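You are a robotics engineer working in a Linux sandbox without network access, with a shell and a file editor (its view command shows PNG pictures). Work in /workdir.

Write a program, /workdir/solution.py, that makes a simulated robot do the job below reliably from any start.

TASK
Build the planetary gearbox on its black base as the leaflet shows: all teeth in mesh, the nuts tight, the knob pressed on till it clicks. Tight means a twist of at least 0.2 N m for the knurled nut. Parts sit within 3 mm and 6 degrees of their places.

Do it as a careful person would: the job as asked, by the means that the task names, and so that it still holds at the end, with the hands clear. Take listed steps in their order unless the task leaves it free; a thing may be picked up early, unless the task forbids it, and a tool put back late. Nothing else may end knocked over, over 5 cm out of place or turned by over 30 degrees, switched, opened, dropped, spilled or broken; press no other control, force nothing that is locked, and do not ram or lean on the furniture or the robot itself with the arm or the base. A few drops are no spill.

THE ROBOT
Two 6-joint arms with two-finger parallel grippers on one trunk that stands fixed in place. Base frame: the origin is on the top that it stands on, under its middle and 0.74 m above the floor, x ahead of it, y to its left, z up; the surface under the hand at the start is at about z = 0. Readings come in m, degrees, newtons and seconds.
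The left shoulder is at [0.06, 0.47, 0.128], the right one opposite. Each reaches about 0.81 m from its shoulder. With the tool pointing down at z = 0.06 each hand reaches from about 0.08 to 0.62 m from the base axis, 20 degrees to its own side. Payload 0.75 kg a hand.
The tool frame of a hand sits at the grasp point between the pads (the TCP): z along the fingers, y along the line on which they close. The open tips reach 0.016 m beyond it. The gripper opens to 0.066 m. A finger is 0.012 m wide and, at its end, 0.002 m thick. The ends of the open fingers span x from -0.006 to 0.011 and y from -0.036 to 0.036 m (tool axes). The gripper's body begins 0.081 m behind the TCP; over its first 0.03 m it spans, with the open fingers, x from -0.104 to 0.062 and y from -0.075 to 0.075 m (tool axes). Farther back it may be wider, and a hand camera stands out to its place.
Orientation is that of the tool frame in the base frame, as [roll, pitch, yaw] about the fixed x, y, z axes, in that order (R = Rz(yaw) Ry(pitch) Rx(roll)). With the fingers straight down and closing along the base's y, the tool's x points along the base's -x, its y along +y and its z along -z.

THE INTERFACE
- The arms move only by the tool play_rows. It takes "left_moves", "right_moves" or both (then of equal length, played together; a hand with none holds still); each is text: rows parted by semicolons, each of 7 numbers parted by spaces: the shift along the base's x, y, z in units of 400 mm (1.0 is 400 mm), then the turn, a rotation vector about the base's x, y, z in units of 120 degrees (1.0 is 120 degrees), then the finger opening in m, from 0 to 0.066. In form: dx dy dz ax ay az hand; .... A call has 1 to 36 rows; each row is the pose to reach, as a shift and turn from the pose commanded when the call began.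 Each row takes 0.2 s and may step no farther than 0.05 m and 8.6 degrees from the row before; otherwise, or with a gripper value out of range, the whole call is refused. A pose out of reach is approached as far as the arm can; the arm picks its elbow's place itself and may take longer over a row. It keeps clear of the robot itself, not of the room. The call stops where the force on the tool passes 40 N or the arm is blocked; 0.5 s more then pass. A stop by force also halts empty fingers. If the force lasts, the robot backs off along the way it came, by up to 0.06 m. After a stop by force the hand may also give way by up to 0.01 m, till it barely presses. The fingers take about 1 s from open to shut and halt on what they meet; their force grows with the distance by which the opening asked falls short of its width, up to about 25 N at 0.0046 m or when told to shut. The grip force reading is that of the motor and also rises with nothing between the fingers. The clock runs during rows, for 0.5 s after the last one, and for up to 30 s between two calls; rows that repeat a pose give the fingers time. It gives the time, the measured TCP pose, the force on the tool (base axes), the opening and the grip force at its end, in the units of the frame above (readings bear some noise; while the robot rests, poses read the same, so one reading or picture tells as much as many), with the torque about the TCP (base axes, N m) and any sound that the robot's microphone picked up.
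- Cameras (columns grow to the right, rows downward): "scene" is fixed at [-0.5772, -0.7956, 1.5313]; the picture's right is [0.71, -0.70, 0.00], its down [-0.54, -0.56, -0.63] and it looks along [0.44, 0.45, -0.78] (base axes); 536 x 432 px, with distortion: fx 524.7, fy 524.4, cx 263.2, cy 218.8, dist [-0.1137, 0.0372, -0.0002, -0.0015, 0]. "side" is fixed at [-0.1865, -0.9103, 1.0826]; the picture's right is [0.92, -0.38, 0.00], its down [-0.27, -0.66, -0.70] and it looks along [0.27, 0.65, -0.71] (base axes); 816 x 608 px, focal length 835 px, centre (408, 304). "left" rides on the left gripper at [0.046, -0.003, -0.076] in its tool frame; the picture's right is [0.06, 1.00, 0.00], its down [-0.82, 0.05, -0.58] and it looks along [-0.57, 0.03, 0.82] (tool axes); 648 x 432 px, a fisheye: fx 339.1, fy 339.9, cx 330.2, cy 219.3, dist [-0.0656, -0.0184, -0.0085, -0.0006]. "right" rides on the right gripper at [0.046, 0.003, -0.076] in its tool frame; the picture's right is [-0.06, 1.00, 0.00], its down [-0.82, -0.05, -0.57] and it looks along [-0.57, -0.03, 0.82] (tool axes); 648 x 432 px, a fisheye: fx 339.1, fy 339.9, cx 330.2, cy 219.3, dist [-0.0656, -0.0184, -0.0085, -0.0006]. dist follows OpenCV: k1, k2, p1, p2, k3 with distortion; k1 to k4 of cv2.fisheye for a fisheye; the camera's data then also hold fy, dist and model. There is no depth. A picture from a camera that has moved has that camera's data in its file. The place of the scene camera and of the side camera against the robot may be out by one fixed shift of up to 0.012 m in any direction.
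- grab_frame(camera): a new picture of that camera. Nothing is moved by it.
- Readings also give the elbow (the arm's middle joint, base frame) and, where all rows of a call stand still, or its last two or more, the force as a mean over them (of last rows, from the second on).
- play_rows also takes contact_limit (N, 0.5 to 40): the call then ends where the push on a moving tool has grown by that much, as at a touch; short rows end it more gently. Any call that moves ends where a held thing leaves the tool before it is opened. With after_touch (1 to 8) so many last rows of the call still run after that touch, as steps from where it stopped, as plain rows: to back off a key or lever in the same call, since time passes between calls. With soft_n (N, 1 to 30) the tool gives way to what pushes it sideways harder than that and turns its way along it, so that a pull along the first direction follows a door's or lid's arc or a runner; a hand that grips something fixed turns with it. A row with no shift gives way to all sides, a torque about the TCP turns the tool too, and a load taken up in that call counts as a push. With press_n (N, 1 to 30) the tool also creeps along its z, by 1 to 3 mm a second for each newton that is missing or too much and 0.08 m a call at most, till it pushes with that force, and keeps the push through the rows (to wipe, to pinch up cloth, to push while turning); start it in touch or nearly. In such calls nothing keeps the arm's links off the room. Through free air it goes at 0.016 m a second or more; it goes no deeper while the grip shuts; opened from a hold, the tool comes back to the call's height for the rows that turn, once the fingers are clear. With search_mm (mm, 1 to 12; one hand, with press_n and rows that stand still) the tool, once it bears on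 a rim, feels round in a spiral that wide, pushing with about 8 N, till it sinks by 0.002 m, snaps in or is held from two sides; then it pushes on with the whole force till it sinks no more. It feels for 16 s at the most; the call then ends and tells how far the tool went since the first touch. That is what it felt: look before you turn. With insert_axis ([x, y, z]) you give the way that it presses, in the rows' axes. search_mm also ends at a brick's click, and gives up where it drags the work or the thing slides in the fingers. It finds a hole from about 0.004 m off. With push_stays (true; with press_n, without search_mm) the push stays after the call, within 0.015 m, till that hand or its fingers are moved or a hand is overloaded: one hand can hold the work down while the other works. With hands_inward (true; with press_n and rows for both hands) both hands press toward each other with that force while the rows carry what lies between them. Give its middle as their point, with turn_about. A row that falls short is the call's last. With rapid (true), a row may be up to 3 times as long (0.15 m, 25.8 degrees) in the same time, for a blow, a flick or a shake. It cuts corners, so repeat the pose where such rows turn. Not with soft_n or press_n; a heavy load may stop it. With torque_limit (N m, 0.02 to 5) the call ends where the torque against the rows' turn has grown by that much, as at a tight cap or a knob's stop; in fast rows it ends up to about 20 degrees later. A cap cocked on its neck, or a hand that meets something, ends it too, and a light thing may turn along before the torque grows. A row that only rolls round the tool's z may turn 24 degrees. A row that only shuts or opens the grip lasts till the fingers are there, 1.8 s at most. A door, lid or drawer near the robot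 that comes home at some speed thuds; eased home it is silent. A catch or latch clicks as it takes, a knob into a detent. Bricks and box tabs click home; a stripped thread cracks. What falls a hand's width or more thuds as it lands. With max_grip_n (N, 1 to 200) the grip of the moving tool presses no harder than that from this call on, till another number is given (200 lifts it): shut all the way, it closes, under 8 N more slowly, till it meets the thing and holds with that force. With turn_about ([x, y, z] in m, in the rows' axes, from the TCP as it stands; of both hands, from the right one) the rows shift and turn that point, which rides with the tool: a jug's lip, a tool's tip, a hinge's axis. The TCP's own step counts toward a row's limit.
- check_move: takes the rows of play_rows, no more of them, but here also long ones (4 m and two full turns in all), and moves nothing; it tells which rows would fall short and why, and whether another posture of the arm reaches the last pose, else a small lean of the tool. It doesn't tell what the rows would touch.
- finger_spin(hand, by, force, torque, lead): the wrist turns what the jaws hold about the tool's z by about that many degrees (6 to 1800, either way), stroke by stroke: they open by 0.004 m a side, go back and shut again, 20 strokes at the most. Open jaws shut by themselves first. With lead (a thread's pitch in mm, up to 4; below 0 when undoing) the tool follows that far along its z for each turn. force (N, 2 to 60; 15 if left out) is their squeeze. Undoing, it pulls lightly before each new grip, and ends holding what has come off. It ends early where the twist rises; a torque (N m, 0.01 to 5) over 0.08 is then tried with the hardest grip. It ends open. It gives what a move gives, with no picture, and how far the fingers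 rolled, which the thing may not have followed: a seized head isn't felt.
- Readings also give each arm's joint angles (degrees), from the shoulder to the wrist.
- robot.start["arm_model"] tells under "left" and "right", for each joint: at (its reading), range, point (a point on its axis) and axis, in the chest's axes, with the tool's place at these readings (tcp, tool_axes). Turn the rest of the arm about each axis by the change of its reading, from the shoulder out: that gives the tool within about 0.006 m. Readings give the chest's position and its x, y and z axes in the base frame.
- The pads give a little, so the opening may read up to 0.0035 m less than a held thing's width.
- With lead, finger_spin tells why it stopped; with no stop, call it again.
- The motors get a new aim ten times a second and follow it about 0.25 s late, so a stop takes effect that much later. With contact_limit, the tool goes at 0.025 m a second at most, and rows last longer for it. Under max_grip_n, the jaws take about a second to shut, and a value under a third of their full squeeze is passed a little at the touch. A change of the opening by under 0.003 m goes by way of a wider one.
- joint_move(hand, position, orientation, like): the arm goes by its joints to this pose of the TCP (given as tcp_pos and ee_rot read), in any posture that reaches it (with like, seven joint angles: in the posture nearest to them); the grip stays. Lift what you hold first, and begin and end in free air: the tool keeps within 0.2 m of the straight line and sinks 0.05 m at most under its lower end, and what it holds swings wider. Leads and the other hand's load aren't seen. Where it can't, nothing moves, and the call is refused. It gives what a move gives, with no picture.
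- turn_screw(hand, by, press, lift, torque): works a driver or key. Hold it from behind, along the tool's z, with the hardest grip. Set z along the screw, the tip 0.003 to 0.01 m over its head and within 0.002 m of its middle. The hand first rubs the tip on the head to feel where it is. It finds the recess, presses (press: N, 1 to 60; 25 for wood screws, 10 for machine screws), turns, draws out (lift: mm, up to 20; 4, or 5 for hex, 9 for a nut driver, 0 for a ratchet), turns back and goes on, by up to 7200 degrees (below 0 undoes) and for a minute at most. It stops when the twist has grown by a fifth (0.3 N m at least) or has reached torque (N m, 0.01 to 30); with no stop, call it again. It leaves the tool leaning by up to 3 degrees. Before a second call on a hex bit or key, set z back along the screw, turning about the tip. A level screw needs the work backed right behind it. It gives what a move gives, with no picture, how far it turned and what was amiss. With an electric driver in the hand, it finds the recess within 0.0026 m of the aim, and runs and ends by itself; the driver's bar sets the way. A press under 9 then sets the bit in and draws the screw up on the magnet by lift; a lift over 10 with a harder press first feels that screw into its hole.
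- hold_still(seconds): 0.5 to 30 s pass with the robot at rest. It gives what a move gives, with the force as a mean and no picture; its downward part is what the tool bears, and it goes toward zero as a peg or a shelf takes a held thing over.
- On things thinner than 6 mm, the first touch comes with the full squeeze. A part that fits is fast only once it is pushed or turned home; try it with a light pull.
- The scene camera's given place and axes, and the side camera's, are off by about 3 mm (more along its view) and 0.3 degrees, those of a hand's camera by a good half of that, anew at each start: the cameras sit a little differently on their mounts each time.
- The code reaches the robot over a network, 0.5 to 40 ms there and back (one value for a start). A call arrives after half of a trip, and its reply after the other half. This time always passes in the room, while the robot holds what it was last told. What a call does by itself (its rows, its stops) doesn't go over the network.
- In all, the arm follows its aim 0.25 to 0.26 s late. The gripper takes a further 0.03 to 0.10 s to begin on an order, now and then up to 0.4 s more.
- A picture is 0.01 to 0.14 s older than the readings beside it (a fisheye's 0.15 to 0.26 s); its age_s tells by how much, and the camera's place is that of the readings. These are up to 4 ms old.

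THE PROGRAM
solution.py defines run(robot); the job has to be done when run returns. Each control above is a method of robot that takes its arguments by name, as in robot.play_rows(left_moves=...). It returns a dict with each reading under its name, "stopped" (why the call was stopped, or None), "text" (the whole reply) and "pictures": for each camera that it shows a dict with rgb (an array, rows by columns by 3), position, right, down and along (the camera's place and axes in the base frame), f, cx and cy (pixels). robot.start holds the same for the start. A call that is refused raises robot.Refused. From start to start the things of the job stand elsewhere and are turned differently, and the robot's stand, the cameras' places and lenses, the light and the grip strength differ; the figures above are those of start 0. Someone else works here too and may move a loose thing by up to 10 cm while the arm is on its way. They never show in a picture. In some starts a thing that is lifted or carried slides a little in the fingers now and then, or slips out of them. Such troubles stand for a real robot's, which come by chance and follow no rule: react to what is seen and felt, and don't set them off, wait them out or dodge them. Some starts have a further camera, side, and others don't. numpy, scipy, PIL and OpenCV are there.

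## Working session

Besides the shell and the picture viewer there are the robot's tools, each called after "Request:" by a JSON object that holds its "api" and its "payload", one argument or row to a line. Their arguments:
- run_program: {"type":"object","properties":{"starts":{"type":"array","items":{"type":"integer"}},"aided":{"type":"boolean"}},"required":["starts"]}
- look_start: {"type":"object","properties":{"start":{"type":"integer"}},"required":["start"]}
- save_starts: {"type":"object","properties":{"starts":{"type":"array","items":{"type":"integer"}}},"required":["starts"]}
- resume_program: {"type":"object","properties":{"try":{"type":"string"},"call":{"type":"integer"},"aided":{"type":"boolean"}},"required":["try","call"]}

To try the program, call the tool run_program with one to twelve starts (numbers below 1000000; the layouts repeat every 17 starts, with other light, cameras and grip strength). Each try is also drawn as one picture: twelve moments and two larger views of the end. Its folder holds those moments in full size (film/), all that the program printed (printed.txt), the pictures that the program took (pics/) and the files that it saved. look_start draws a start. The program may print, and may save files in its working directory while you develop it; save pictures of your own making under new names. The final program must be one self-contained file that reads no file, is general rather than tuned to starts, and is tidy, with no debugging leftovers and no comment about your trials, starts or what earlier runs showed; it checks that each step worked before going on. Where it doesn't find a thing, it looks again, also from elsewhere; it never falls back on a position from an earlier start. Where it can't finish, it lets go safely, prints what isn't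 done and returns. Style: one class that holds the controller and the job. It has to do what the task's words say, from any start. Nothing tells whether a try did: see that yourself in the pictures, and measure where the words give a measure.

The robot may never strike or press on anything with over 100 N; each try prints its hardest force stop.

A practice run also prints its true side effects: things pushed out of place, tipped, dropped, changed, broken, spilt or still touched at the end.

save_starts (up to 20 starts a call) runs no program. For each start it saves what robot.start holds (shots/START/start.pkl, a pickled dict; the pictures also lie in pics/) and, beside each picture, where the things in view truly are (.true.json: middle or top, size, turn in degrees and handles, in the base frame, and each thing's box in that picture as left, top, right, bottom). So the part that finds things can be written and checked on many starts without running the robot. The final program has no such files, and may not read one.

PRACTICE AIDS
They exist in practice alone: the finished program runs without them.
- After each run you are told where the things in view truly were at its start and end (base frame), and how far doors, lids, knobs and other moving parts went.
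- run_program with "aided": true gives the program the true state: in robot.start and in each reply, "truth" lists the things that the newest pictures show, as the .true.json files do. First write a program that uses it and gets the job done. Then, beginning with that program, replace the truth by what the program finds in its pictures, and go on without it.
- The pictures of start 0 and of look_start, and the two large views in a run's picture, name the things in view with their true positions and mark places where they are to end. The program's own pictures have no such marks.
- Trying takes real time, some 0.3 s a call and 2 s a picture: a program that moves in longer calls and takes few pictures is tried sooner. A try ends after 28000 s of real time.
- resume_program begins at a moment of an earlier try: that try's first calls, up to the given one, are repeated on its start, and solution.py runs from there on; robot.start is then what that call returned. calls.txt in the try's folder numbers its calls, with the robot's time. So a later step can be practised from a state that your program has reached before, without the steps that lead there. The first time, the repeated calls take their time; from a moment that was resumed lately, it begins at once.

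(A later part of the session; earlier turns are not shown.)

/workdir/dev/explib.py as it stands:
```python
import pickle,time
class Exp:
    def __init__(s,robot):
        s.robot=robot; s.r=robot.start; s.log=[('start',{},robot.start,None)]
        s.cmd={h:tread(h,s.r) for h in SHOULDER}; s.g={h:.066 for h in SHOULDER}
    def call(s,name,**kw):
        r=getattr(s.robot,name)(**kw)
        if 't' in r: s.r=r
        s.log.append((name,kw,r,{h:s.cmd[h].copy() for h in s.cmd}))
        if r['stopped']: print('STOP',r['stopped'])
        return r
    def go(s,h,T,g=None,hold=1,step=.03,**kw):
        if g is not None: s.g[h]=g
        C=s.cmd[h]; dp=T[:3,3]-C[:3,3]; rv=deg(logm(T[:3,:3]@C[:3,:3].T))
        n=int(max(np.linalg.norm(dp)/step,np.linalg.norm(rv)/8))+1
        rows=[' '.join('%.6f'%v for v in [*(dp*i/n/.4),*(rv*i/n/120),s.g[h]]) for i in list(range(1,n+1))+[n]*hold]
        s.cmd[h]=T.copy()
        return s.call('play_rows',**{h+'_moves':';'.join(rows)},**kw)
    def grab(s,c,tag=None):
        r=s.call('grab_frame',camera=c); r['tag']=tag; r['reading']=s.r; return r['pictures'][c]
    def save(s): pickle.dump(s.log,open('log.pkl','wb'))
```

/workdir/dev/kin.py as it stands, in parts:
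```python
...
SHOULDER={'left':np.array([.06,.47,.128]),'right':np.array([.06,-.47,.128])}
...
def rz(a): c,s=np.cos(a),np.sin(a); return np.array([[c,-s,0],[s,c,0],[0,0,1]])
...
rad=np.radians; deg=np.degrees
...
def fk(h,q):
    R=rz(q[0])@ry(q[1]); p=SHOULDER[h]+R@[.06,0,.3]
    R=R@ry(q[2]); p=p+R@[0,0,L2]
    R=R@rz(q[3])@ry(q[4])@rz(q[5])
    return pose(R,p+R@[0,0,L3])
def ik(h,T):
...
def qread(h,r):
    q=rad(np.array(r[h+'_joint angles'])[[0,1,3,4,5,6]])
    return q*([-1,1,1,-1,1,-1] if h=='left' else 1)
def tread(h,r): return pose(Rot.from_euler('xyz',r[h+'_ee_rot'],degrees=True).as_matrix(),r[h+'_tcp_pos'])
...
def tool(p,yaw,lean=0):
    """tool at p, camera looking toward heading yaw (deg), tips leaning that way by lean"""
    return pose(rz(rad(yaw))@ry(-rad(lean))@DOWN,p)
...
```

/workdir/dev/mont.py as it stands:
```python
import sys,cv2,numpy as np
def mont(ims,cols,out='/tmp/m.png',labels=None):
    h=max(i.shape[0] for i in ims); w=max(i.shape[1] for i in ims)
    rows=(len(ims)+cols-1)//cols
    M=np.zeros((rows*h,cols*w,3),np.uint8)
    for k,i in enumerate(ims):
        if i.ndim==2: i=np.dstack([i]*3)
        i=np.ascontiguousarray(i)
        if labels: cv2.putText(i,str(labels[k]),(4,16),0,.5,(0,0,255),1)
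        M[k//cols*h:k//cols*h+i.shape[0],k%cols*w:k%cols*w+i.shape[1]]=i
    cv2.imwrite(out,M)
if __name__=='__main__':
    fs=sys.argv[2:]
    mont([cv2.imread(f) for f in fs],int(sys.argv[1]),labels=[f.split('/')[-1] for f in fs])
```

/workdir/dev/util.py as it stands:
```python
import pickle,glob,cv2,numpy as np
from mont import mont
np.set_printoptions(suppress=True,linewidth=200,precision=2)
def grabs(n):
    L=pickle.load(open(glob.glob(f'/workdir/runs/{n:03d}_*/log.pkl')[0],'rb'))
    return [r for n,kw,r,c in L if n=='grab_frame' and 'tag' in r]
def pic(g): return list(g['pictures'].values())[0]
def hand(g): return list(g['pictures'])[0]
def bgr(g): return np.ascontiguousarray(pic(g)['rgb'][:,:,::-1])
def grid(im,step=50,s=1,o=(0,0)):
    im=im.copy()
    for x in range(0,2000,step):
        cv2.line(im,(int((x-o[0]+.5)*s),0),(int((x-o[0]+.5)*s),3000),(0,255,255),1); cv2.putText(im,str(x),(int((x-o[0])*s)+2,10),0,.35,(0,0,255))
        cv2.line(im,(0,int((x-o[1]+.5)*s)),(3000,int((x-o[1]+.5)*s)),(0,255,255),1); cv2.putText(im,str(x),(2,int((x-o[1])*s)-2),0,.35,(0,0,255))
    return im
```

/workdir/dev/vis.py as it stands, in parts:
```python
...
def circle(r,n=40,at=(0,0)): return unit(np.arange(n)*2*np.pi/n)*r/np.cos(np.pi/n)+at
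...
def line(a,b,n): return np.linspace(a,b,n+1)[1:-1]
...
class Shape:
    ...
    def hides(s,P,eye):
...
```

```bash
cd /workdir/dev && cat > /tmp/a.py <<'EOF'
import sys; sys.path.insert(0,'/workdir/dev')
from util import *; from kin import *
h='right'
for f in sorted(glob.glob('/workdir/runs/008_*/log.pkl'))[:2]:
    L=pickle.load(open(f,'rb')); print(f)
    for m in 'dg':
        R=[(r,c) for n,kw,r,c in L if r.get('mode')==m]
        C=np.array([ik(h,c[h]) for r,c in R]); Q=np.array([ik(h,tread(h,r)) for r,c in R]); J=np.array([qread(h,r) for r,c in R])
        E=deg(Q-C); E-=E.mean(0)
        print(m,'ac1',(E[1:]*E[:-1]).mean(0)/E.var(0),'ac2',(E[2:]*E[:-2]).mean(0)/E.var(0),'read-ik',deg(J-Q).mean(0),deg(J-Q).std(0))
        print(np.corrcoef(E.T))
for i in range(16): print(deg(C[i]),E[i],deg(J-Q)[i])
print(R[3][0]['text'])
EOF
python /tmp/a.py
```

```text
/workdir/runs/008_start12/log.pkl
d ac1 [ 0.14  0.34  0.06  0.26 -0.25  0.37] ac2 [ 0.11  0.36 -0.31  0.03 -0.03  0.09] read-ik [-0.01  0.11 -0.13  0.    0.08 -0.06] [0.03 0.04 0.05 0.04 0.05 0.04]
[[ 1.   -0.32 -0.03 -0.13 -0.23  0.7 ]
 [-0.32  1.   -0.14 -0.19  0.02 -0.17]
 [-0.03 -0.14  1.    0.14 -0.45  0.25]
 [-0.13 -0.19  0.14  1.   -0.06 -0.  ]
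 [-0.23  0.02 -0.45 -0.06  1.   -0.37]
 [ 0.7  -0.17  0.25 -0.   -0.37  1.  ]]
g ac1 [ 0.26  0.36 -0.03  0.16 -0.05  0.  ] ac2 [-0.04 -0.1  -0.17 -0.32  0.08 -0.26] read-ik [-0.    0.11 -0.14  0.    0.08 -0.04] [0.03 0.04 0.05 0.04 0.05 0.04]
[[ 1.   -0.38 -0.13 -0.56  0.1   0.68]
 [-0.38  1.    0.07  0.35 -0.07 -0.51]
 [-0.13  0.07  1.    0.13 -0.67 -0.08]
 [-0.56  0.35  0.13  1.   -0.12 -0.54]
 [ 0.1  -0.07 -0.67 -0.12  1.    0.1 ]
 [ 0.68 -0.51 -0.08 -0.54  0.1   1.  ]]
/workdir/runs/008_start29/log.pkl
d ac1 [ 0.49  0.39 -0.02 -0.04  0.02  0.18] ac2 [ 0.13  0.38 -0.13  0.17 -0.24  0.04] read-ik [-0.    0.1  -0.13  0.01  0.06 -0.03] [0.04 0.04 0.05 0.03 0.05 0.04]
[[ 1.   -0.47  0.12 -0.26 -0.08  0.65]
 [-0.47  1.   -0.16  0.32 -0.09 -0.35]
 [ 0.12 -0.16  1.    0.17 -0.6  -0.07]
 [-0.26  0.32  0.17  1.   -0.04 -0.42]
 [-0.08 -0.09 -0.6  -0.04  1.    0.11]
 [ 0.65 -0.35 -0.07 -0.42  0.11  1.  ]]
g ac1 [-0.02  0.24  0.   -0.15 -0.05 -0.15] ac2 [-0.1  -0.06  0.12  0.18  0.12 -0.07] read-ik [-0.    0.11 -0.14  0.    0.06 -0.05] [0.03 0.04 0.06 0.04 0.05 0.04]
[[ 1.    0.22 -0.21 -0.29  0.1   0.56]
 [ 0.22  1.   -0.21  0.17 -0.12 -0.06]
 [-0.21 -0.21  1.   -0.01 -0.7   0.05]
 [-0.29  0.17 -0.01  1.   -0.25 -0.59]
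 [ 0.1  -0.12 -0.7  -0.25  1.   -0.04]
 [ 0.56 -0.06  0.05 -0.59 -0.04  1.  ]]
[64.14 17.34 80.62  0.21 81.39  0.2 ] [-0.06 -0.35  0.22 -0.08  0.02  0.11] [-0.04  0.1  -0.16  0.09  0.16 -0.06]
[64.05 17.04 80.77  0.35 81.12  0.82] [-0.04  0.02  0.12  0.09 -0.14 -0.13] [ 0.03  0.04 -0.01 -0.02  0.08 -0.04]
[63.75 16.6  80.48  0.71 81.08  0.72] [ 0.03  0.11  0.3   0.03 -0.05 -0.12] [-0.03  0.08 -0.2  -0.02  0.13 -0.06]
[63.73 16.45 80.31  0.55 81.26  0.98] [-0.02  0.19  0.08  0.09 -0.37 -0.12] [ 0.03  0.15 -0.21 -0.01  0.07 -0.01]
[63.96 17.17 80.65 -0.65 82.5  -1.03] [ 0.13 -0.2  -0.28 -0.15  0.2   0.28] [-0.04  0.02  0.01  0.02 -0.04 -0.1 ]
[63.64 17.19 80.46 -0.49 82.49 -0.93] [-0.01 -0.19  0.21  0.09 -0.11 -0.24] [ 0.02  0.09 -0.1  -0.07 -0.02  0.01]
[63.56 17.03 80.44 -0.49 82.32 -0.82] [ 0.04 -0.09 -0.15  0.    0.1  -0.06] [-0.06  0.15 -0.11  0.01  0.05 -0.07]
[63.75 17.07 80.87 -0.65 82.45 -0.92] [-0.   -0.13  0.04  0.14 -0.05 -0.2 ] [-0.    0.05 -0.13 -0.07  0.07 -0.02]
[64.73 16.52 80.84  0.11 83.52 -1.17] [ 0.03  0.04  0.06 -0.14  0.18  0.12] [-0.02  0.13 -0.22 -0.05  0.07 -0.01]
[64.61 16.3  80.71 -0.07 83.49 -1.17] [ 0.04  0.06 -0.07 -0.05  0.18  0.13] [-0.01  0.14 -0.16  0.04  0.1  -0.11]
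[64.6  16.16 80.76  0.15 83.26 -1.17] [ 0.02  0.17 -0.1  -0.07  0.32  0.07] [ 0.03  0.06 -0.08  0.04 -0.02 -0.05]
[64.58 16.28 80.74  0.15 83.01 -1.17] [-0.05 -0.01  0.19 -0.05 -0.15  0.06] [ 0.01  0.12 -0.16  0.02 -0.   -0.05]
[64.04 17.33 80.11  0.02 82.27  0.07] [-0.06 -0.44 -0.01  0.01  0.08 -0.03] [ 0.06  0.1  -0.02 -0.01  0.01 -0.09]
[64.21 17.55 80.67  0.01 82.57  0.04] [-0.04 -0.31  0.16 -0.08 -0.2   0.2 ] [-0.03  0.16 -0.15 -0.    0.09 -0.09]
[64.31 17.64 80.74  0.18 82.49  0.05] [ 0.02 -0.03  0.15  0.05 -0.25  0.11] [ 0.01  0.09 -0.11 -0.    0.02 -0.12]
[64.44 18.08 80.53 -0.28 82.37  0.08] [-0.05 -0.44  0.1  -0.01  0.11  0.01] [-0.05  0.16 -0.15  0.01 -0.02 -0.04]
t: 240.9
left_tcp_pos: [0.2988, 0.3505, 0.2551]
left_ee_rot: [-179.6, 0.1, -179.9]
left_force: [-1.1, 0.6, -1.8]
left_wrist_torque: [0.01, -0.16, 0.01]
left_opening: 0.0661
left_grasp_force: 0.1
left_joint angles: [26.4, -17.4, 0.0, 103.1, 0.3, 94.1, 26.4]
left_elbow: [0.0293, 0.4872, 0.4342]
right_tcp_pos: [0.2546, -0.0697, 0.1592]
right_ee_rot: [178.2, 0.9, -117.3]
right_force: [4.0, 7.3, 1.8]
right_wrist_torque: [-0.15, 0.17, 0.01]
right_opening: 0.0664
right_grasp_force: 0.1
right_joint angles: [63.3, 17.0, 0.0, 80.4, 1.8, 81.7, 0.3]
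right_elbow: [0.1249, -0.3407, 0.3985]
right joints allow a turn about the tool's z of: [170.0, -170.0]
chest position: [-0.0001, 0.0, 0.1281]
chest axes: [[1.0, 0.0, 0.0], [0.0, 1.0, 0.0], [0.0, 0.0, 1.0]]
```

```bash
cd /workdir && cat > dev/e6.py <<'EOF'
def run(robot):
    e=Exp(robot)
    try:
        e.go('left',tool([.3,.35,.25],0))
        h='right'; B=np.array([.25,-.05,0])
        T0=tool(B+[0,-.02,.18],65); e.go(h,T0); q=ik(h,T0)
        for j,st,n in((0,.03,20),(3,.05,16),(4,.05,16),(2,.06,18)):
            for sg in (1,-1):
                for k in range(n):
                    q[j]+=sg*rad(st); r=e.go(h,fk(h,q),hold=0); r['mode']=f'j{j}'
        T=fk(h,q)
        for st in (.0005,.002):
          for k in range(20):
            T[2,3]-=st; r=e.go(h,T,hold=0); r['mode']=f'z{st}'
    finally: e.save()
EOF
cat dev/kin.py dev/explib.py dev/e6.py > solution.py
```

```text
(no output)
```

Request:
{"api": "run_program", "payload": {
  "starts": [12]
}}

```text
start 12: the program ran to its end; ended at 136 s after 182 calls; force stops 0; side effects: none; picture: runs/009_start12/film.png
truly, at the start (base frame, m): bronze bush middle [0.282, 0.074, 0.008], turned 171.0 degrees; output carrier middle [0.123, 0.158, 0.017], turned -76.0 degrees; middle carrier middle [0.458, -0.144, 0.019], turned -52.0 degrees; planet gear middle [0.177, 0.324, 0.008], turned -89.0 degrees; planet gear middle [0.187, 0.011, 0.008], turned 154.0 degrees; planet gear middle [0.497, -0.016, 0.008], turned 178.0 degrees; planet gear middle [0.145, -0.343, 0.008], turned 178.0 degrees; planet gear middle [0.125, -0.075, 0.008], turned -15.0 degrees; planet gear middle [0.21, -0.414, 0.008], turned -36.0 degrees; ring gear middle [0.375, 0.39, 0.012], turned -141.0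 degrees; ring gear middle [0.399, -0.324, 0.012], turned -152.0 degrees; sun gear middle [0.069, -0.186, 0.026], turned 21.0 degrees; gearbox cover middle [0.436, 0.169, 0.009], turned -16.0 degrees; knurled nut middle [0.37, 0.045, 0.008], turned -94.0 degrees; knurled nut middle [0.267, -0.185, 0.008], turned -87.0 degrees; knurled nut middle [0.655, -0.289, 0.008], turned 126.0 degrees
truly, at the end (base frame, m): bronze bush middle [0.282, 0.074, 0.008], turned 171.0 degrees; output carrier middle [0.123, 0.158, 0.017], turned -76.0 degrees; middle carrier middle [0.458, -0.144, 0.019], turned -52.0 degrees; planet gear middle [0.177, 0.324, 0.008], turned -89.0 degrees; planet gear middle [0.187, 0.011, 0.008], turned 154.0 degrees; planet gear middle [0.497, -0.016, 0.008], turned 178.0 degrees; planet gear middle [0.145, -0.343, 0.008], turned 178.0 degrees; planet gear middle [0.125, -0.075, 0.008], turned -15.0 degrees; planet gear middle [0.21, -0.414, 0.008], turned -36.0 degrees; ring gear middle [0.375, 0.39, 0.012], turned -141.0 degrees; ring gear middle [0.399, -0.324, 0.012], turned -152.0 degrees; sun gear middle [0.069, -0.186, 0.026], turned 21.0 degrees; gearbox cover middle [0.436, 0.169, 0.009], turned -16.0 degrees; knurled nut middle [0.37, 0.045, 0.008], turned -94.0 degrees; knurled nut middle [0.267, -0.185, 0.008], turned -87.0 degrees; knurled nut middle [0.655, -0.289, 0.008], turned 126.0 degrees
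```

```bash
cd /workdir/dev && cat > /tmp/a.py <<'EOF'
import sys; sys.path.insert(0,'/workdir/dev')
from util import *; from kin import *
h='right'
L=pickle.load(open(glob.glob('/workdir/runs/009_*/log.pkl')[0],'rb'))
R=[(r,c) for n,kw,r,c in L if r.get('mode')]
C=deg(np.array([ik(h,c[h]) for r,c in R])); Q=deg(np.array([ik(h,tread(h,r)) for r,c in R]))
P=np.array([tread(h,r)[:3,3]-c[h][:3,3] for r,c in R])*1e3@rz(rad(C[0,0]))
im=np.full((9*110,1300,3),255,'u1')
def plot(k,y,col,sc):
    p=np.c_[np.arange(len(y))*7+20,k*110+55-y*sc].astype('i4'); cv2.polylines(im,[p],False,col,1,cv2.LINE_AA)
    for a in p: cv2.circle(im,tuple(a),1,col,-1)
n=140
for j in range(6):
    ref=np.r_[np.full(n,C[0,j]),C[n:,j]]
    c=C[:,j]-ref; q=Q[:,j]-ref-(Q-C)[:,j].mean(); m=c.max()/2
    plot(j,c-m,(0,0,255),80); plot(j,q-m,(255,0,0),80); cv2.putText(im,f'q{j}',(0,j*110+15),0,.5,(0,0,0))
for j in range(3): plot(6+j,P[:,j]-P[:,j].mean(),(0,128,0),20 if j<2 else 5)
for k in range(9): cv2.line(im,(0,k*110),(1300,k*110),(200,200,200))
cv2.imwrite('/tmp/m.png',im)
EOF
python /tmp/a.py
```

```text
(no output)
```

View /tmp/m.png

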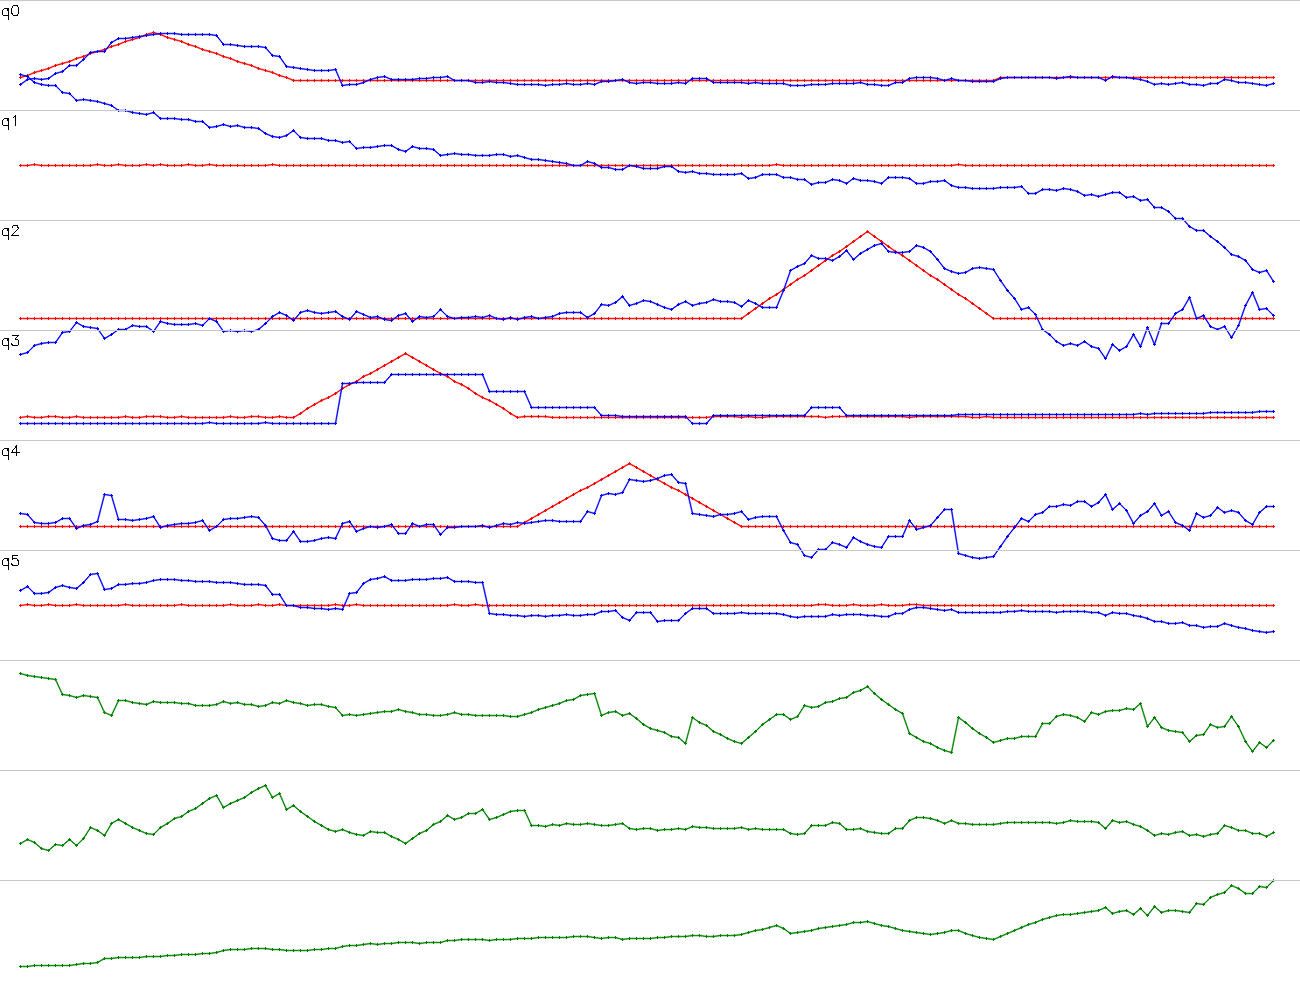

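```bash
cd /workdir
python dev/mont.py 3 shots/{12,1,3,7,9,16}/pics/000_scene.png
```

```text
(no output)
```

View /tmp/m.png

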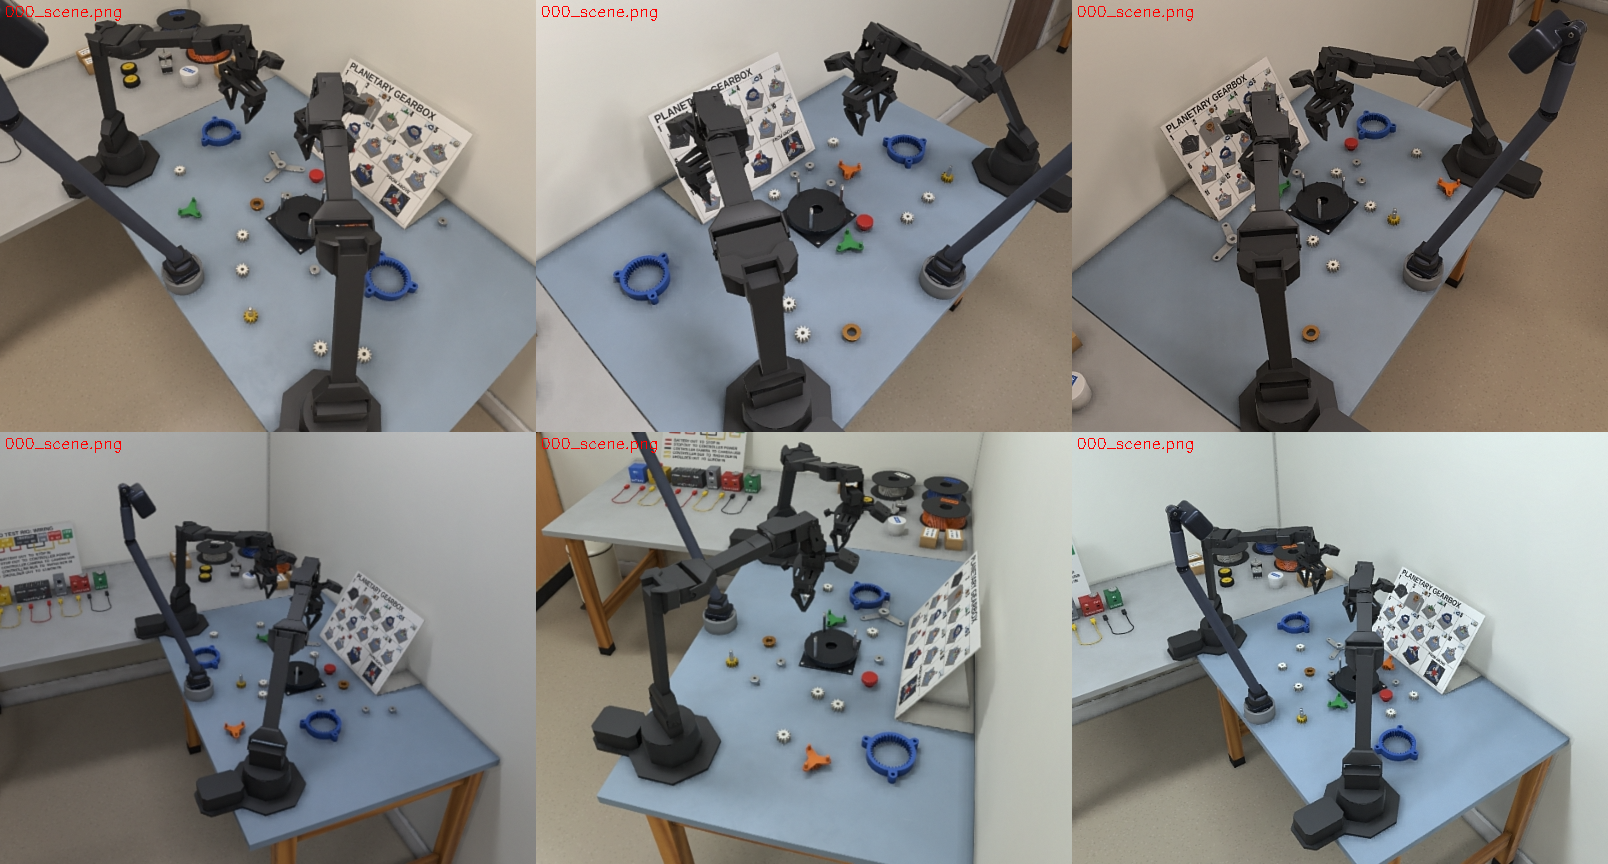

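```bash
mkdir -p /workdir/src && cd /workdir/src && cat > 1_geometry.py <<'EOF'
"""Builds the two-stage planetary gearbox with two arms and their hand cameras.

Parts are found by colour and measured by fitting edge models to the pictures. The arms'
readings are corrected against the gearbox base, and each part is aimed at its seat from a
picture that shows both. Lengths are in metres, but the part drawings are in millimetres.
"""
from itertools import product
from types import SimpleNamespace as Bag

import cv2
import numpy as np
from numpy import degrees as deg, pi, radians as rad
from numpy.linalg import norm
from scipy.spatial.transform import Rotation

MM = 1e-3


# ---------------------------------------------------------------- poses

def rot_y(angle):
    c, s = np.cos(angle), np.sin(angle)
    return np.array([[c, 0, s], [0, 1, 0], [-s, 0, c]])


def rot_z(angle):
    c, s = np.cos(angle), np.sin(angle)
    return np.array([[c, -s, 0], [s, c, 0], [0, 0, 1]])


def rot_exp(vector):
    return cv2.Rodrigues(np.asarray(vector, float))[0]


def rot_log(matrix):
    return Rotation.from_matrix(matrix).as_rotvec()


def pose(rotation=np.eye(3), position=(0, 0, 0)):
    result = np.eye(4)
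    result[:3, :3], result[:3, 3] = rotation, position
    return result


def upright(x=0.0, y=0.0, z=0.0, yaw=0.0):
    return pose(rot_z(yaw), (x, y, z))


def inverse(frame):
    return pose(frame[:3, :3].T, -frame[:3, :3].T @ frame[:3, 3])


def carry(frame, points):
    return np.asarray(points) @ frame[:3, :3].T + frame[:3, 3]


def raised(frame, height):
    return upright(z=height) @ frame


def yaw_of(frame):
    return np.arctan2(frame[1, 0] - frame[0, 1], frame[0, 0] + frame[1, 1])


def tilt_of(frame):
    return np.arccos(np.clip(frame[2, 2], -1, 1))


def twist(start, end):
    """Shift and rotation vector from one pose to another."""
    return np.r_[end[:3, 3] - start[:3, 3], rot_log(end[:3, :3] @ start[:3, :3].T)]


def wrap(angle, period=2 * pi):
    return (angle + period / 2) % period - period / 2


def unit(angle):
    return np.stack([np.cos(angle), np.sin(angle)], -1)


def tool_pose(position, heading, lean=0.0):
    """Fingers down, the camera facing the heading, the tips leaning that way by lean."""
    return pose(rot_z(heading) @ rot_y(pi - lean), position)


# ---------------------------------------------------------------- the robot's build

SHOULDERS = {"left": np.array([0.06, 0.47, 0.128]), "right": np.array([0.06, -0.47, 0.128])}
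UPPER_ARM, FOREARM, WRIST = np.array([0.06, 0, 0.3]), 0.3, 0.1997
JOINT_LOW, JOINT_HIGH = rad([-170, -70, 24, -100, 14, -165]), rad([170, 66, 170, 100, 120, 165])
STICTION = rad([0.10, 0.95, 0.22, 0.12, 0.14, 0.12])  # how far each joint trails its aim
OPEN = 0.066
TIP = np.array([3.7, 0, 15.3]) * MM  # middle of the fingertips in the tool frame
FINGER_EDGES = np.array([[(18.43, 24.2, -35), (8.58, 1.73, 15.29)],
                         [(-1.11, 0, 15.37), (-24.96, 6.62, -50)],
                         [(8.58, 0, 15.3), (-1.11, 0, 15.37)]]) * MM
FINGER_OUTLINE = np.array([(8.58, 0, 15.3), (8.58, 1.73, 15.29), (18.43, 24.2, -35),
                           (28.5, 25, -46.7), (29, 60, -47), (0, 60, -80), (-29.4, 7.8, -62),
                           (-1.11, 0, 15.37)]) * MM


def forward(shoulder, q):
    turn = rot_z(q[0]) @ rot_y(q[1])
    elbow = shoulder + turn @ UPPER_ARM
    turn = turn @ rot_y(q[2])
    wrist = elbow + FOREARM * turn[:, 2]
    turn = turn @ rot_z(q[3]) @ rot_y(q[4]) @ rot_z(q[5])
    return pose(turn, wrist + WRIST * turn[:, 2])


def backward(shoulder, tool):
    """Joint angles for a tool pose; a pose out of reach gives a stretched elbow."""
    wrist = tool[:3, 3] - WRIST * tool[:3, 2] - shoulder
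    upper, kink = norm(UPPER_ARM), np.arctan2(UPPER_ARM[0], UPPER_ARM[2])
    span = min(norm(wrist), upper + FOREARM - 1e-9)
    waist = np.arctan2(wrist[1], wrist[0])
    lift = np.arctan2(norm(wrist[:2]), wrist[2]) - kink
    lift -= np.arccos((upper ** 2 + span ** 2 - FOREARM ** 2) / (2 * upper * span))
    elbow = pi + kink - np.arccos((upper ** 2 + FOREARM ** 2 - span ** 2) / (2 * upper * FOREARM))
    m = (rot_z(waist) @ rot_y(lift + elbow)).T @ tool[:3, :3]
    return np.array([waist, lift, elbow, np.arctan2(m[1, 2], m[0, 2]), tilt_of(m),
                     np.arctan2(m[2, 1], -m[2, 0])])


def jacobian(shoulder, q):
    here = forward(shoulder, q)
    return np.array([twist(here, forward(shoulder, q + 1e-5 * e)) for e in np.eye(6)]).T / 1e-5


def joint_margin(q):
    return min((q - JOINT_LOW).min(), (JOINT_HIGH - q).min())


def both_fingers(points, opening):
    return [(points + [0, opening / 2, 0]) * [1, side, 1] for side in (1, -1)]


def hand_points(opening):
    """Points on the outside of the hand, in the tool frame."""
    tip = [(8.6, 0, 15.3), (8.6, 2, 15.3), (-1.1, 0, 15.3), (-1.1, 2, 15.3)]
    knee = [(18.5, 5, -35), (18.5, 24.5, -35), (-19.5, 5, -35), (-19.5, 24.5, -35)]
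    root = list(product((-27, 0, 27), (6, 27), (-47, -65)))
    finger = np.vstack([np.linspace(tip, knee, 8).reshape(-1, 3), root]) * MM
    rail = product((-32, 0, 32), np.linspace(-75, 75, 9), (-81, -110))
    camera = product((38, 50, 62), (-18, 0, 18), (-70, -105))
    bracket = product((-55, -80, -108), (-24, 0, 24), (-86, -135))
    return np.vstack(both_fingers(finger, opening) + [np.array([*rail, *camera, *bracket]) * MM])


EOF
cat > 2_models.py <<'EOF'
# ---------------------------------------------------------------- the parts' drawings (mm)

def circle(radius, count=40, at=(0, 0)):
    return unit(np.arange(count) * 2 * pi / count) * radius / np.cos(pi / count) + at


def arc(radius, first, last, count, at=(0, 0)):
    return unit(np.linspace(first, last, count)) * radius + at


def between(a, b, count):
    return np.linspace(a, b, count + 1)[1:-1]


def around(piece, count):
    return np.vstack([np.asarray(piece) @ rot_z(2 * pi * k / count)[:2, :2].T
                      for k in range(count)])


def teeth(flank, count):
    return around(np.vstack([np.array(flank) * [1, -1], flank[::-1]]), count)


def spider(reach, radius, notch, count):
    """Three arms with round ends."""
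    corner = unit(pi / 3) * notch
    away = corner - [reach, 0]
    angle = np.arctan2(away[1], away[0]) - np.arccos(radius / norm(away))
    end = arc(radius, -angle, angle, 11, (reach, 0))
    return around(np.vstack([[corner * [1, -1]], between(corner * [1, -1], end[0], count), end,
                             between(end[-1], corner, count)]), 3)


def lugged_circle(radius, reach, lug):
    angle = np.arcsin(lug / radius)
    end, wall = arc(lug, -pi / 2, pi / 2, 11, (reach, 0)), arc(radius, angle, 2 * pi / 3 - angle, 34)
    return around(np.vstack([between(wall[0] * [1, -1], end[0], 2), end,
                             between(end[-1], wall[0], 2), wall]), 3)


def prism(foot, top, outline, holes=(), trust=(1, 1, 1)):
    """An upright prism; trust weighs its top, foot and side edges in a fit."""
    return Bag(foot=foot, top=top, loops=[outline] + [hole[::-1] for hole in holes], trust=trust)


def edge_samples(piece, loop):
    """Rows of point, tangent, the two side normals, level (top 1, foot -1, side 0), length."""
    after = np.roll(loop, -1, 0)
    length = norm(after - loop, axis=1)
    one = np.ones(len(loop))
    along = np.c_[(after - loop) / length[:, None], 0 * one]
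    out = along[:, [1, 0, 2]] * [1, -1, 0]
    rows = [np.c_[(loop + after) / 2, z * one, along, out, out, level * one, trust * length]
            for z, level, trust in zip((piece.top, piece.foot), (1, -1), piece.trust)]
    count = max(1, int((piece.top - piece.foot) / 3 + 0.77))
    step = (piece.top - piece.foot) / count
    rows += [np.c_[loop, (piece.foot + step * (k + 0.5)) * one, 0 * along + [0, 0, 1], out,
                   np.roll(out, 1, 0), 0 * one, piece.trust[2] * step * one] for k in range(count)]
    return np.vstack(rows)


def solid(*pieces, cell=0.25):
    """Edge samples of a set of prisms, with height maps that tell what the solid hides."""
    radius = max(norm(piece.loops[0], axis=1).max() for piece in pieces)
    half = int(radius / cell) + 3
    low = np.full((2 * half + 1,) * 2, 9, "f4")
    high = -low
    for piece in pieces:
        inside = np.zeros(low.shape, "u1")
        for k, loop in enumerate(piece.loops):
            corners = np.round((loop / cell + half) * 16).astype("i4")
            cv2.fillPoly(inside, [corners], int(k == 0), shift=4)
        inside = inside > 0
        low[inside] = np.minimum(low[inside], piece.foot * MM)
        high[inside] = np.maximum(high[inside], piece.top * MM)
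    rows = np.vstack([edge_samples(piece, loop) for piece in pieces for loop in piece.loops])
    rows = rows[rows[:, 13] > 0]
    return Bag(point=rows[:, :3] * MM, tangent=rows[:, 3:6], normal=rows[:, 6:9],
               other_normal=rows[:, 9:12], level=rows[:, 12], length=rows[:, 13] * MM,
               radius=radius * MM, height=max(piece.top for piece in pieces) * MM,
               low=low, high=high, half=half, cell=cell * MM)


STUDS, PINS = around([(65, 0)], 3), around([(30, 0)], 3)
PINION = teeth([(11.7, 2.05), (14.5, 2.0), (16.8, 0.6)], 12)
RING_GAPS = teeth([(42.77, 3.4), (45.4, 2.1), (48, 0.6)], 36) @ rot_z(rad(5))[:2, :2].T

SHAPES = {
    "base": solid(
        prism(0, 3.9, around(np.linspace([74.7, -74.7], [74.7, 74.7], 31)[:-1], 4),
              trust=(0.6, 1, 0)),
        prism(3.9, 12.5, circle(40), trust=(0, 0, 0)),
        prism(12.5, 28, circle(74.8, 120), [circle(16.05)], (1, 0.3, 1)),
        *[prism(3.9, 6.7, circle(4.8, 16, at), trust=(1, 0, 0)) for at in around([(66, 66)], 4)],
        *[prism(28, 98.5, circle(3.7, 20, at), trust=(1, 0.3, 1)) for at in STUDS], cell=0.4),
    "bush": solid(
        prism(14, 16, circle(20, 56), [circle(10.29)], (1, 0.5, 1)),
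        prism(0, 14, circle(15.79), trust=(0, 1, 1))),
    "output carrier": solid(
        prism(0, 15.5, circle(10), trust=(0, 1, 1)),
        prism(15.5, 19.5, spider(30, 7.9, 13.1, 8)),
        *[prism(19.5, 34.5, circle(3.75, 20, at), trust=(1, 0.5, 1)) for at in PINS]),
    "middle carrier": solid(
        prism(1, 19, PINION, trust=(0, 1, 1)),
        prism(19, 23, spider(30, 7.9, 13.1, 8)),
        *[prism(23, 38, circle(3.75, 20, at), trust=(1, 0.5, 1)) for at in PINS]),
    "ring": solid(
        prism(0, 24, lugged_circle(56.1, 65, 9.45),
              [circle(48.43, 72)] + [circle(4.2, 20, at) for at in STUDS]),
        prism(1.3, 23.8, circle(50, 24), trust=(0, 0, 0), holes=[circle(48.43)]),
        prism(1.3, 23.8, circle(50, 24), [RING_GAPS], (0.4, 0.7, 0.3))),
    "planet": solid(
        prism(1.7, 14.7, PINION),
        prism(15.5, 16, circle(11.67), [circle(4.05, 24)], (1, 0, 0))),
    "sun": solid(
        prism(1.7, 14.7, PINION),
        prism(14.7, 16, circle(11.67), trust=(0.5, 0, 0)),
        prism(16, 40, circle(5.72, 24)),
        prism(40, 51, circle(4.29, 24), trust=(1, 0.5, 1))),
    "cover": solid(
        prism(0.5, 6, spider(65, 11, 12.75, 16),
              [circle(6.32, 24)] + [circle(4.43, 20, at) for at in STUDS]),
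        prism(6, 18, circle(15.9), [circle(6.32, 24)], (1, 0.3, 1))),
    "nut": solid(
        prism(0, 5.4, circle(7.9), trust=(0, 1, 1)),
        prism(5.4, 15.3, circle(13, 48)),
        prism(15.9, 16, circle(3.9, 24), trust=(1, 0, 0))),
    "knob": solid(
        prism(0, 17, circle(12.2), trust=(0, 1, 1)),
        prism(17, 29, circle(23, 60))),
}


EOF
sed -i '/prism(1.3, 23.8, circle(50, 24), trust=(0, 0, 0)/d' 2_models.py
cat > 3_vision.py <<'EOF'
# ---------------------------------------------------------------- fitting drawings to pictures

def fisheye_radius(lens, angle):
    return angle * np.polyval([*lens.dist[::-1], 1], angle ** 2)


def project(lens, points):
    """Pixels of points given in the camera's frame."""
    across = np.hypot(points[..., 0], points[..., 1]) + 1e-12
    angle = np.arctan2(across, points[..., 2])
    radius = fisheye_radius(lens, np.minimum(angle, 1.2)) + np.maximum(angle - 1.2, 0)
    return points[..., :2] * (radius / across)[..., None] * lens.focal + lens.centre


def pixels_of(view, points):
    return project(view.lens, carry(inverse(view.eye), points))


def point_at(view, pixel, height):
    """Where the ray of a pixel meets a level plane."""
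    flat = (np.asarray(pixel, float) - view.lens.centre) / view.lens.focal + 1e-12
    angles = np.linspace(0, 1.3, 600)
    angle = np.interp(norm(flat), fisheye_radius(view.lens, angles), angles)
    ray = view.eye[:3, :3] @ np.r_[flat / norm(flat) * np.sin(angle), np.cos(angle)]
    return view.eye[:3, 3] + ray * (height - view.eye[2, 3]) / min(ray[2], -0.05)


def camera_pose(picture):
    left, _, right = np.linalg.svd(np.array([picture[k] for k in ("right", "down", "along")]).T)
    return pose(left @ right, picture["position"])


def make_view(picture, tool, mount, opening):
    """A hand camera's picture; clear holds each pixel's distance from the fingers and the rim."""
    lens = Bag(focal=np.array([picture["f"], picture["fy"]]), dist=list(picture["dist"])[:4],
               centre=np.array([picture["cx"], picture["cy"]]))
    free = np.zeros(picture["rgb"].shape[:2], "u1")
    cv2.circle(free, tuple(lens.centre.astype(int)), int(0.95 * lens.focal[0]), 1, -1)
    for outline in both_fingers(FINGER_OUTLINE, opening):
        outline = np.linspace(outline, np.roll(outline, -1, 0), 10, axis=1).reshape(-1, 3)
        cv2.fillPoly(free, [project(lens, carry(inverse(mount), outline)).round().astype("i4")], 0)
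    free[[0, -1]] = free[:, [0, -1]] = 0
    return Bag(image=cv2.GaussianBlur(picture["rgb"].astype("f4"), (0, 0), 0.7), lens=lens,
               clear=cv2.distanceTransform(free, cv2.DIST_L2, 3), tool=tool, eye=tool @ mount,
               edge_maps=None)


def lookup(image, pixels):
    column, row = np.moveaxis(np.round(pixels).astype(int), -1, 0)
    return image[np.clip(row, 0, image.shape[0] - 1), np.clip(column, 0, image.shape[1] - 1)]


def hidden_by(shape, points, eye):
    """Which of the points the solid hides from the eye; all in the solid's frame."""
    ray = eye - points
    ray /= norm(ray, axis=1)[:, None]
    a = (ray[:, :2] ** 2).sum(1) + 1e-12
    b = (ray[:, :2] * points[:, :2]).sum(1)
    root = np.sqrt(np.maximum(b * b - a * ((points[:, :2] ** 2).sum(1) - shape.radius ** 2), 0))
    slab = (np.array([[0], [shape.height]]) - points[:, 2]) / (ray[:, 2] + 1e-12)
    enter = np.maximum(np.maximum((-b - root) / a, slab.min(0)), 0)
    leave = np.minimum((-b + root) / a, slab.max(0))
    crossing = leave > enter + 1e-5
    steps = np.linspace(0.03, 0.995, 36) ** 1.5
    way = enter[crossing, None] + (leave - enter)[crossing, None] * steps
    probe = (points[crossing, None] + way[..., None] * ray[crossing, None]).astype("f4")
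    index = (probe[..., :2] / shape.cell + (shape.half + 0.5)).astype("i4")
    index = index[..., 1] * len(shape.low) + index[..., 0]
    hidden = np.zeros(len(points), bool)
    hidden[crossing] = ((probe[..., 2] > shape.low.ravel()[index])
                        & (probe[..., 2] < shape.high.ravel()[index])).any(1)
    return hidden


def edges_in_view(view, bodies, frame, others=(), margin=6):
    """The edges that the view shows of bodies, a list of (kind, pose in the frame).

    others, with poses in the robot's base frame, only hide.
    """
    screens = [(SHAPES[kind], inverse(frame @ at)) for kind, at in bodies]
    screens += [(SHAPES[kind], inverse(at)) for kind, at in others]
    rows = []
    for kind, at in bodies:
        shape = SHAPES[kind]
        sight = carry(inverse(frame @ at), view.eye[:3, 3]) - shape.point
        a, b = shape.normal, shape.other_normal
        facing, other_facing = (sight * a).sum(1) > 0, (sight * b).sum(1) > 0
        skyline = (facing != other_facing) & (b[:, 0] * a[:, 1] > b[:, 1] * a[:, 0])
        keep = np.nonzero(np.where(shape.level == 0, skyline,
                                   facing | (sight[:, 2] * shape.level > 0)))[0]
        proud = shape.point[keep] + 0.25 * MM * (a[keep] + b[keep]) + [0, 0, 0.15 * MM]
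        proud = carry(frame @ at, proud)
        shown = lookup(view.clear, pixels_of(view, proud)) > margin
        for screen, into in screens:
            keep, proud = keep[shown], proud[shown]
            shown = ~hidden_by(screen, carry(into, proud), carry(into, view.eye[:3, 3]))
        keep = keep[shown]
        rows.append(np.c_[carry(at, shape.point[keep]), shape.tangent[keep] @ at[:3, :3].T,
                          shape.length[keep]])
    rows = np.vstack(rows)
    return Bag(point=rows[:, :3], tangent=rows[:, 3:6], length=rows[:, 6])


def draw_edges(view, edges, frame):
    """Pixel, normal in the picture and weight (length in pixels) of each edge sample."""
    pixels = pixels_of(view, carry(frame, edges.point))
    along = (pixels_of(view, carry(frame, edges.point + 1e-5 * edges.tangent)) - pixels) / 1e-5
    scale = norm(along, axis=1) + 1e-9
    return pixels, along[:, ::-1] * [1, -1] / scale[:, None], np.minimum(scale * edges.length, 8)


def nearest_edges(view, pixels, normals, reach):
    """Distance along each normal to the likeliest edge in the picture, and that edge's strength."""
    offsets = np.arange(-reach - 1.5, reach + 1.6, 0.5)
    lines = pixels[:, None] + offsets[:, None] * normals[:, None]
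    aside = (normals[:, ::-1] * [1, -1])[:, None]
    profile = sum(cv2.remap(view.image, (lines + k * aside).astype("f4"), None, cv2.INTER_CUBIC,
                            borderMode=cv2.BORDER_REPLICATE) for k in (-1, 0, 1)) / 3
    step = norm(profile[:, 2:] - profile[:, :-2], axis=2) * 100 / (profile[:, 1:-1].mean(2) + 40)
    before, here, after, offsets = step[:, :-2], step[:, 1:-1], step[:, 2:], offsets[2:-2]
    strength = np.where((here >= before) & (here > after), here ** 2 / (here ** 2 + 64), 0)
    merit = strength * here ** 0.25 * np.exp(-0.5 * (offsets / (0.6 * reach)) ** 2)
    best = np.arange(len(pixels)), merit.argmax(1)
    bend = np.minimum(before[best] - 2 * here[best] + after[best], -1e-6)
    fraction = np.clip(0.25 * (before[best] - after[best]) / bend, -0.5, 0.5)
    return offsets[best[1]] + fraction, strength[best]


def pull_onto_edges(view, edges, frame, prior, spread, reaches):
    """Gauss-Newton steps of a frame toward the picture's edges.

    spread says how far it may stray from the prior: mm along and degrees about its own axes.
    """
    if len(edges.point) < 8:
        return Bag(pose=frame, quality=0.0, support=0.0)
    stiffness = 1 / np.r_[np.array(spread[:3]) * MM, rad(spread[3:])] ** 2
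    for reach in reaches:
        pixels, normals, length = draw_edges(view, edges, frame)
        miss, strength = nearest_edges(view, pixels, normals, reach)
        weight = 1.4 * length * strength / (1 + (miss / max(0.35, reach / 4)) ** 2)
        nudged = pixels_of(view, carry(frame, edges.point[:, None] + 1e-6 * np.eye(3)))
        slope = ((nudged - pixels[:, None]) * normals[:, None]).sum(2) / 1e-6
        slope = np.c_[slope, np.cross(edges.point, slope)]
        step = np.linalg.solve(
            slope.T @ (slope * weight[:, None]) + np.diag(stiffness),
            slope.T @ (weight * miss) + stiffness * twist(np.eye(4), inverse(frame) @ prior))
        frame = frame @ pose(rot_exp(step[3:]), step[:3])
    support = (length * strength * np.exp(-0.5 * (miss / 0.7) ** 2)).sum()
    return Bag(pose=frame, quality=support / (length.sum() + 20), support=support)


def refine(view, bodies, frame, spread, others=(), prior=None):
    prior = frame if prior is None else prior
    for reaches in (7, 6, 5, 4), (3, 3, 2, 2):
        edges = edges_in_view(view, bodies, frame, others)
        found = pull_onto_edges(view, edges, frame, prior, spread, reaches)
        frame = found.pose
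    return found


MAP_BORDER = 64


def edge_maps(view):
    """How clearly an edge runs through each pixel, for twelve directions."""
    if view.edge_maps is None:
        scale = (12.5 / (view.image.mean(2) + 40))[..., None]
        gx, gy = cv2.Sobel(view.image, -1, 1, 0) * scale, cv2.Sobel(view.image, -1, 0, 1) * scale
        xx, xy, yy = (gx * gx).sum(2), (gx * gy).sum(2), (gy * gy).sum(2)
        maps = []
        for c, s in unit(np.arange(12) * pi / 12).astype("f4"):
            energy = c * c * xx + 2 * c * s * xy + s * s * yy
            clarity = energy / (energy + 100) * np.square(np.square(energy / (xx + yy + 1e-3)))
            clarity[view.clear < 4] = 0.1
            maps.append(np.pad(cv2.GaussianBlur(clarity, (0, 0), 0.9), MAP_BORDER,
                               constant_values=0.1))
        view.edge_maps = maps
    return view.edge_maps


def slide(view, bodies, frame, reach, others):
    """Score and level shift of the frame that best lay its edges on the picture's."""
    edges = edges_in_view(view, bodies, frame, others)
    if len(edges.point) < 8:
        return 0.0, frame
    few = slice(None, None, max(1, len(edges.point) // 200))
    pixels, normals, length = (column[few] for column in draw_edges(view, edges, frame))
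    directions = np.round(np.arctan2(normals[:, 1], normals[:, 0]) * 12 / pi).astype(int) % 12
    maps, size = edge_maps(view), 2 * reach + 1
    total = np.zeros((size, size), "f4")
    corners = np.round(pixels).astype(int) + MAP_BORDER - reach
    for (x, y), direction, weight in zip(corners, directions, length.astype("f4")):
        total += weight * maps[direction][y:y + size, x:x + size]
    y, x = np.unravel_index(total.argmax(), total.shape)
    middle = carry(frame, edges.point.mean(0))
    moved = point_at(view, pixels_of(view, middle) + [x - reach, y - reach], middle[2])
    return total[y, x] / (length.sum() + 20), pose(position=moved - middle) @ frame


def search(view, bodies, guesses, reach, spread, others=(), tries=2):
    """The best fit within reach pixels of any of the guessed frames."""
    slid = sorted((slide(view, bodies, guess, reach, others) for guess in guesses),
                  key=lambda entry: -entry[0])
    return max((refine(view, bodies, frame, spread, others) for _, frame in slid[:tries]),
               key=lambda found: found.quality)


def alone(kind):
    return [(kind, np.eye(4))]


def fit_mount(picture, mount, opening):
    """The camera's pose on the hand, from where the picture shows the fingers."""
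    view = make_view(picture, np.eye(4), mount, opening)
    rows = []
    for (a, b), count in zip(np.vstack(both_fingers(FINGER_EDGES, opening)), (30, 30, 5) * 2):
        span = norm(b - a)
        rows += [np.r_[a + (b - a) * t, (b - a) / span, span / count]
                 for t in np.linspace(0.1, 0.9, count)]
    rows = np.array(rows)
    edges = Bag(point=carry(inverse(mount), rows[:, :3]), tangent=rows[:, 3:6] @ mount[:3, :3],
                length=rows[:, 6])
    fits = [pull_onto_edges(view, edges, mount @ pose(position=shift * MM), mount,
                            (2, 2, 3, 0.1, 0.1, 0.1), (14, 12, 10, 8, 6, 4, 3, 2, 2))
            for shift in np.vstack([np.zeros(3), 2 * np.eye(3), -2 * np.eye(3)])]
    found = max(fits, key=lambda fit: fit.quality)
    return Bag(pose=inverse(found.pose @ inverse(mount)) @ mount, quality=found.quality)


EOF
cd /workdir && cat > dev/e7.py <<'EOF'
def run(robot):
    e=Exp(robot)
    try:
        e.go('right',tool([.28,-.3,.27],30))
        for h,sg in(('left',-1),('right',1)):
            for th,r,z,lean in ((0,.2,.24,-20),(45,.2,.24,-20),(90,.17,.24,-20),(110,.2,.26,5),(70,.33,.27,0),(50,.36,.27,0),(30,.28,.28,10),(0,.25,.28,10)):
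                p=SHOULDER[h]+[r*np.cos(rad(th)),sg*r*np.sin(rad(th)),0]; p[2]=z
                e.go(h,tool(p,sg*th,lean),hold=2,step=.045); e.grab(h)
    finally: e.save()
EOF
cat dev/kin.py dev/explib.py dev/e7.py > solution.py; cd dev; python -c "
from kin import *
np.set_printoptions(suppress=True,precision=0)
h='right'
for th,r,z,lean in ((0,.2,.24,-20),(45,.2,.24,-20),(90,.17,.24,-20),(110,.2,.26,5),(70,.33,.27,0),(50,.36,.27,0),(30,.28,.28,10),(0,.25,.28,10)):
    p=SHOULDER[h]+[r*np.cos(rad(th)),r*np.sin(rad(th)),0]; p[2]=z
    print(deg(ik(h,tool(p,th,lean))))
"
```

```text
[  0. -17. 108.   0. 109.   0.]
[ 45. -17. 108.   0. 109.   0.]
[ 90. -23. 113.   0. 110.   0.]
[110. -33. 114.  -0.  94.  -0.]
[70. -5. 88.  0. 97. -0.]
[50.  1. 81. -0. 98.  0.]
[ 30. -21. 102.  -0.  89.   0.]
[  0. -26. 106.   0.  90.   0.]
```

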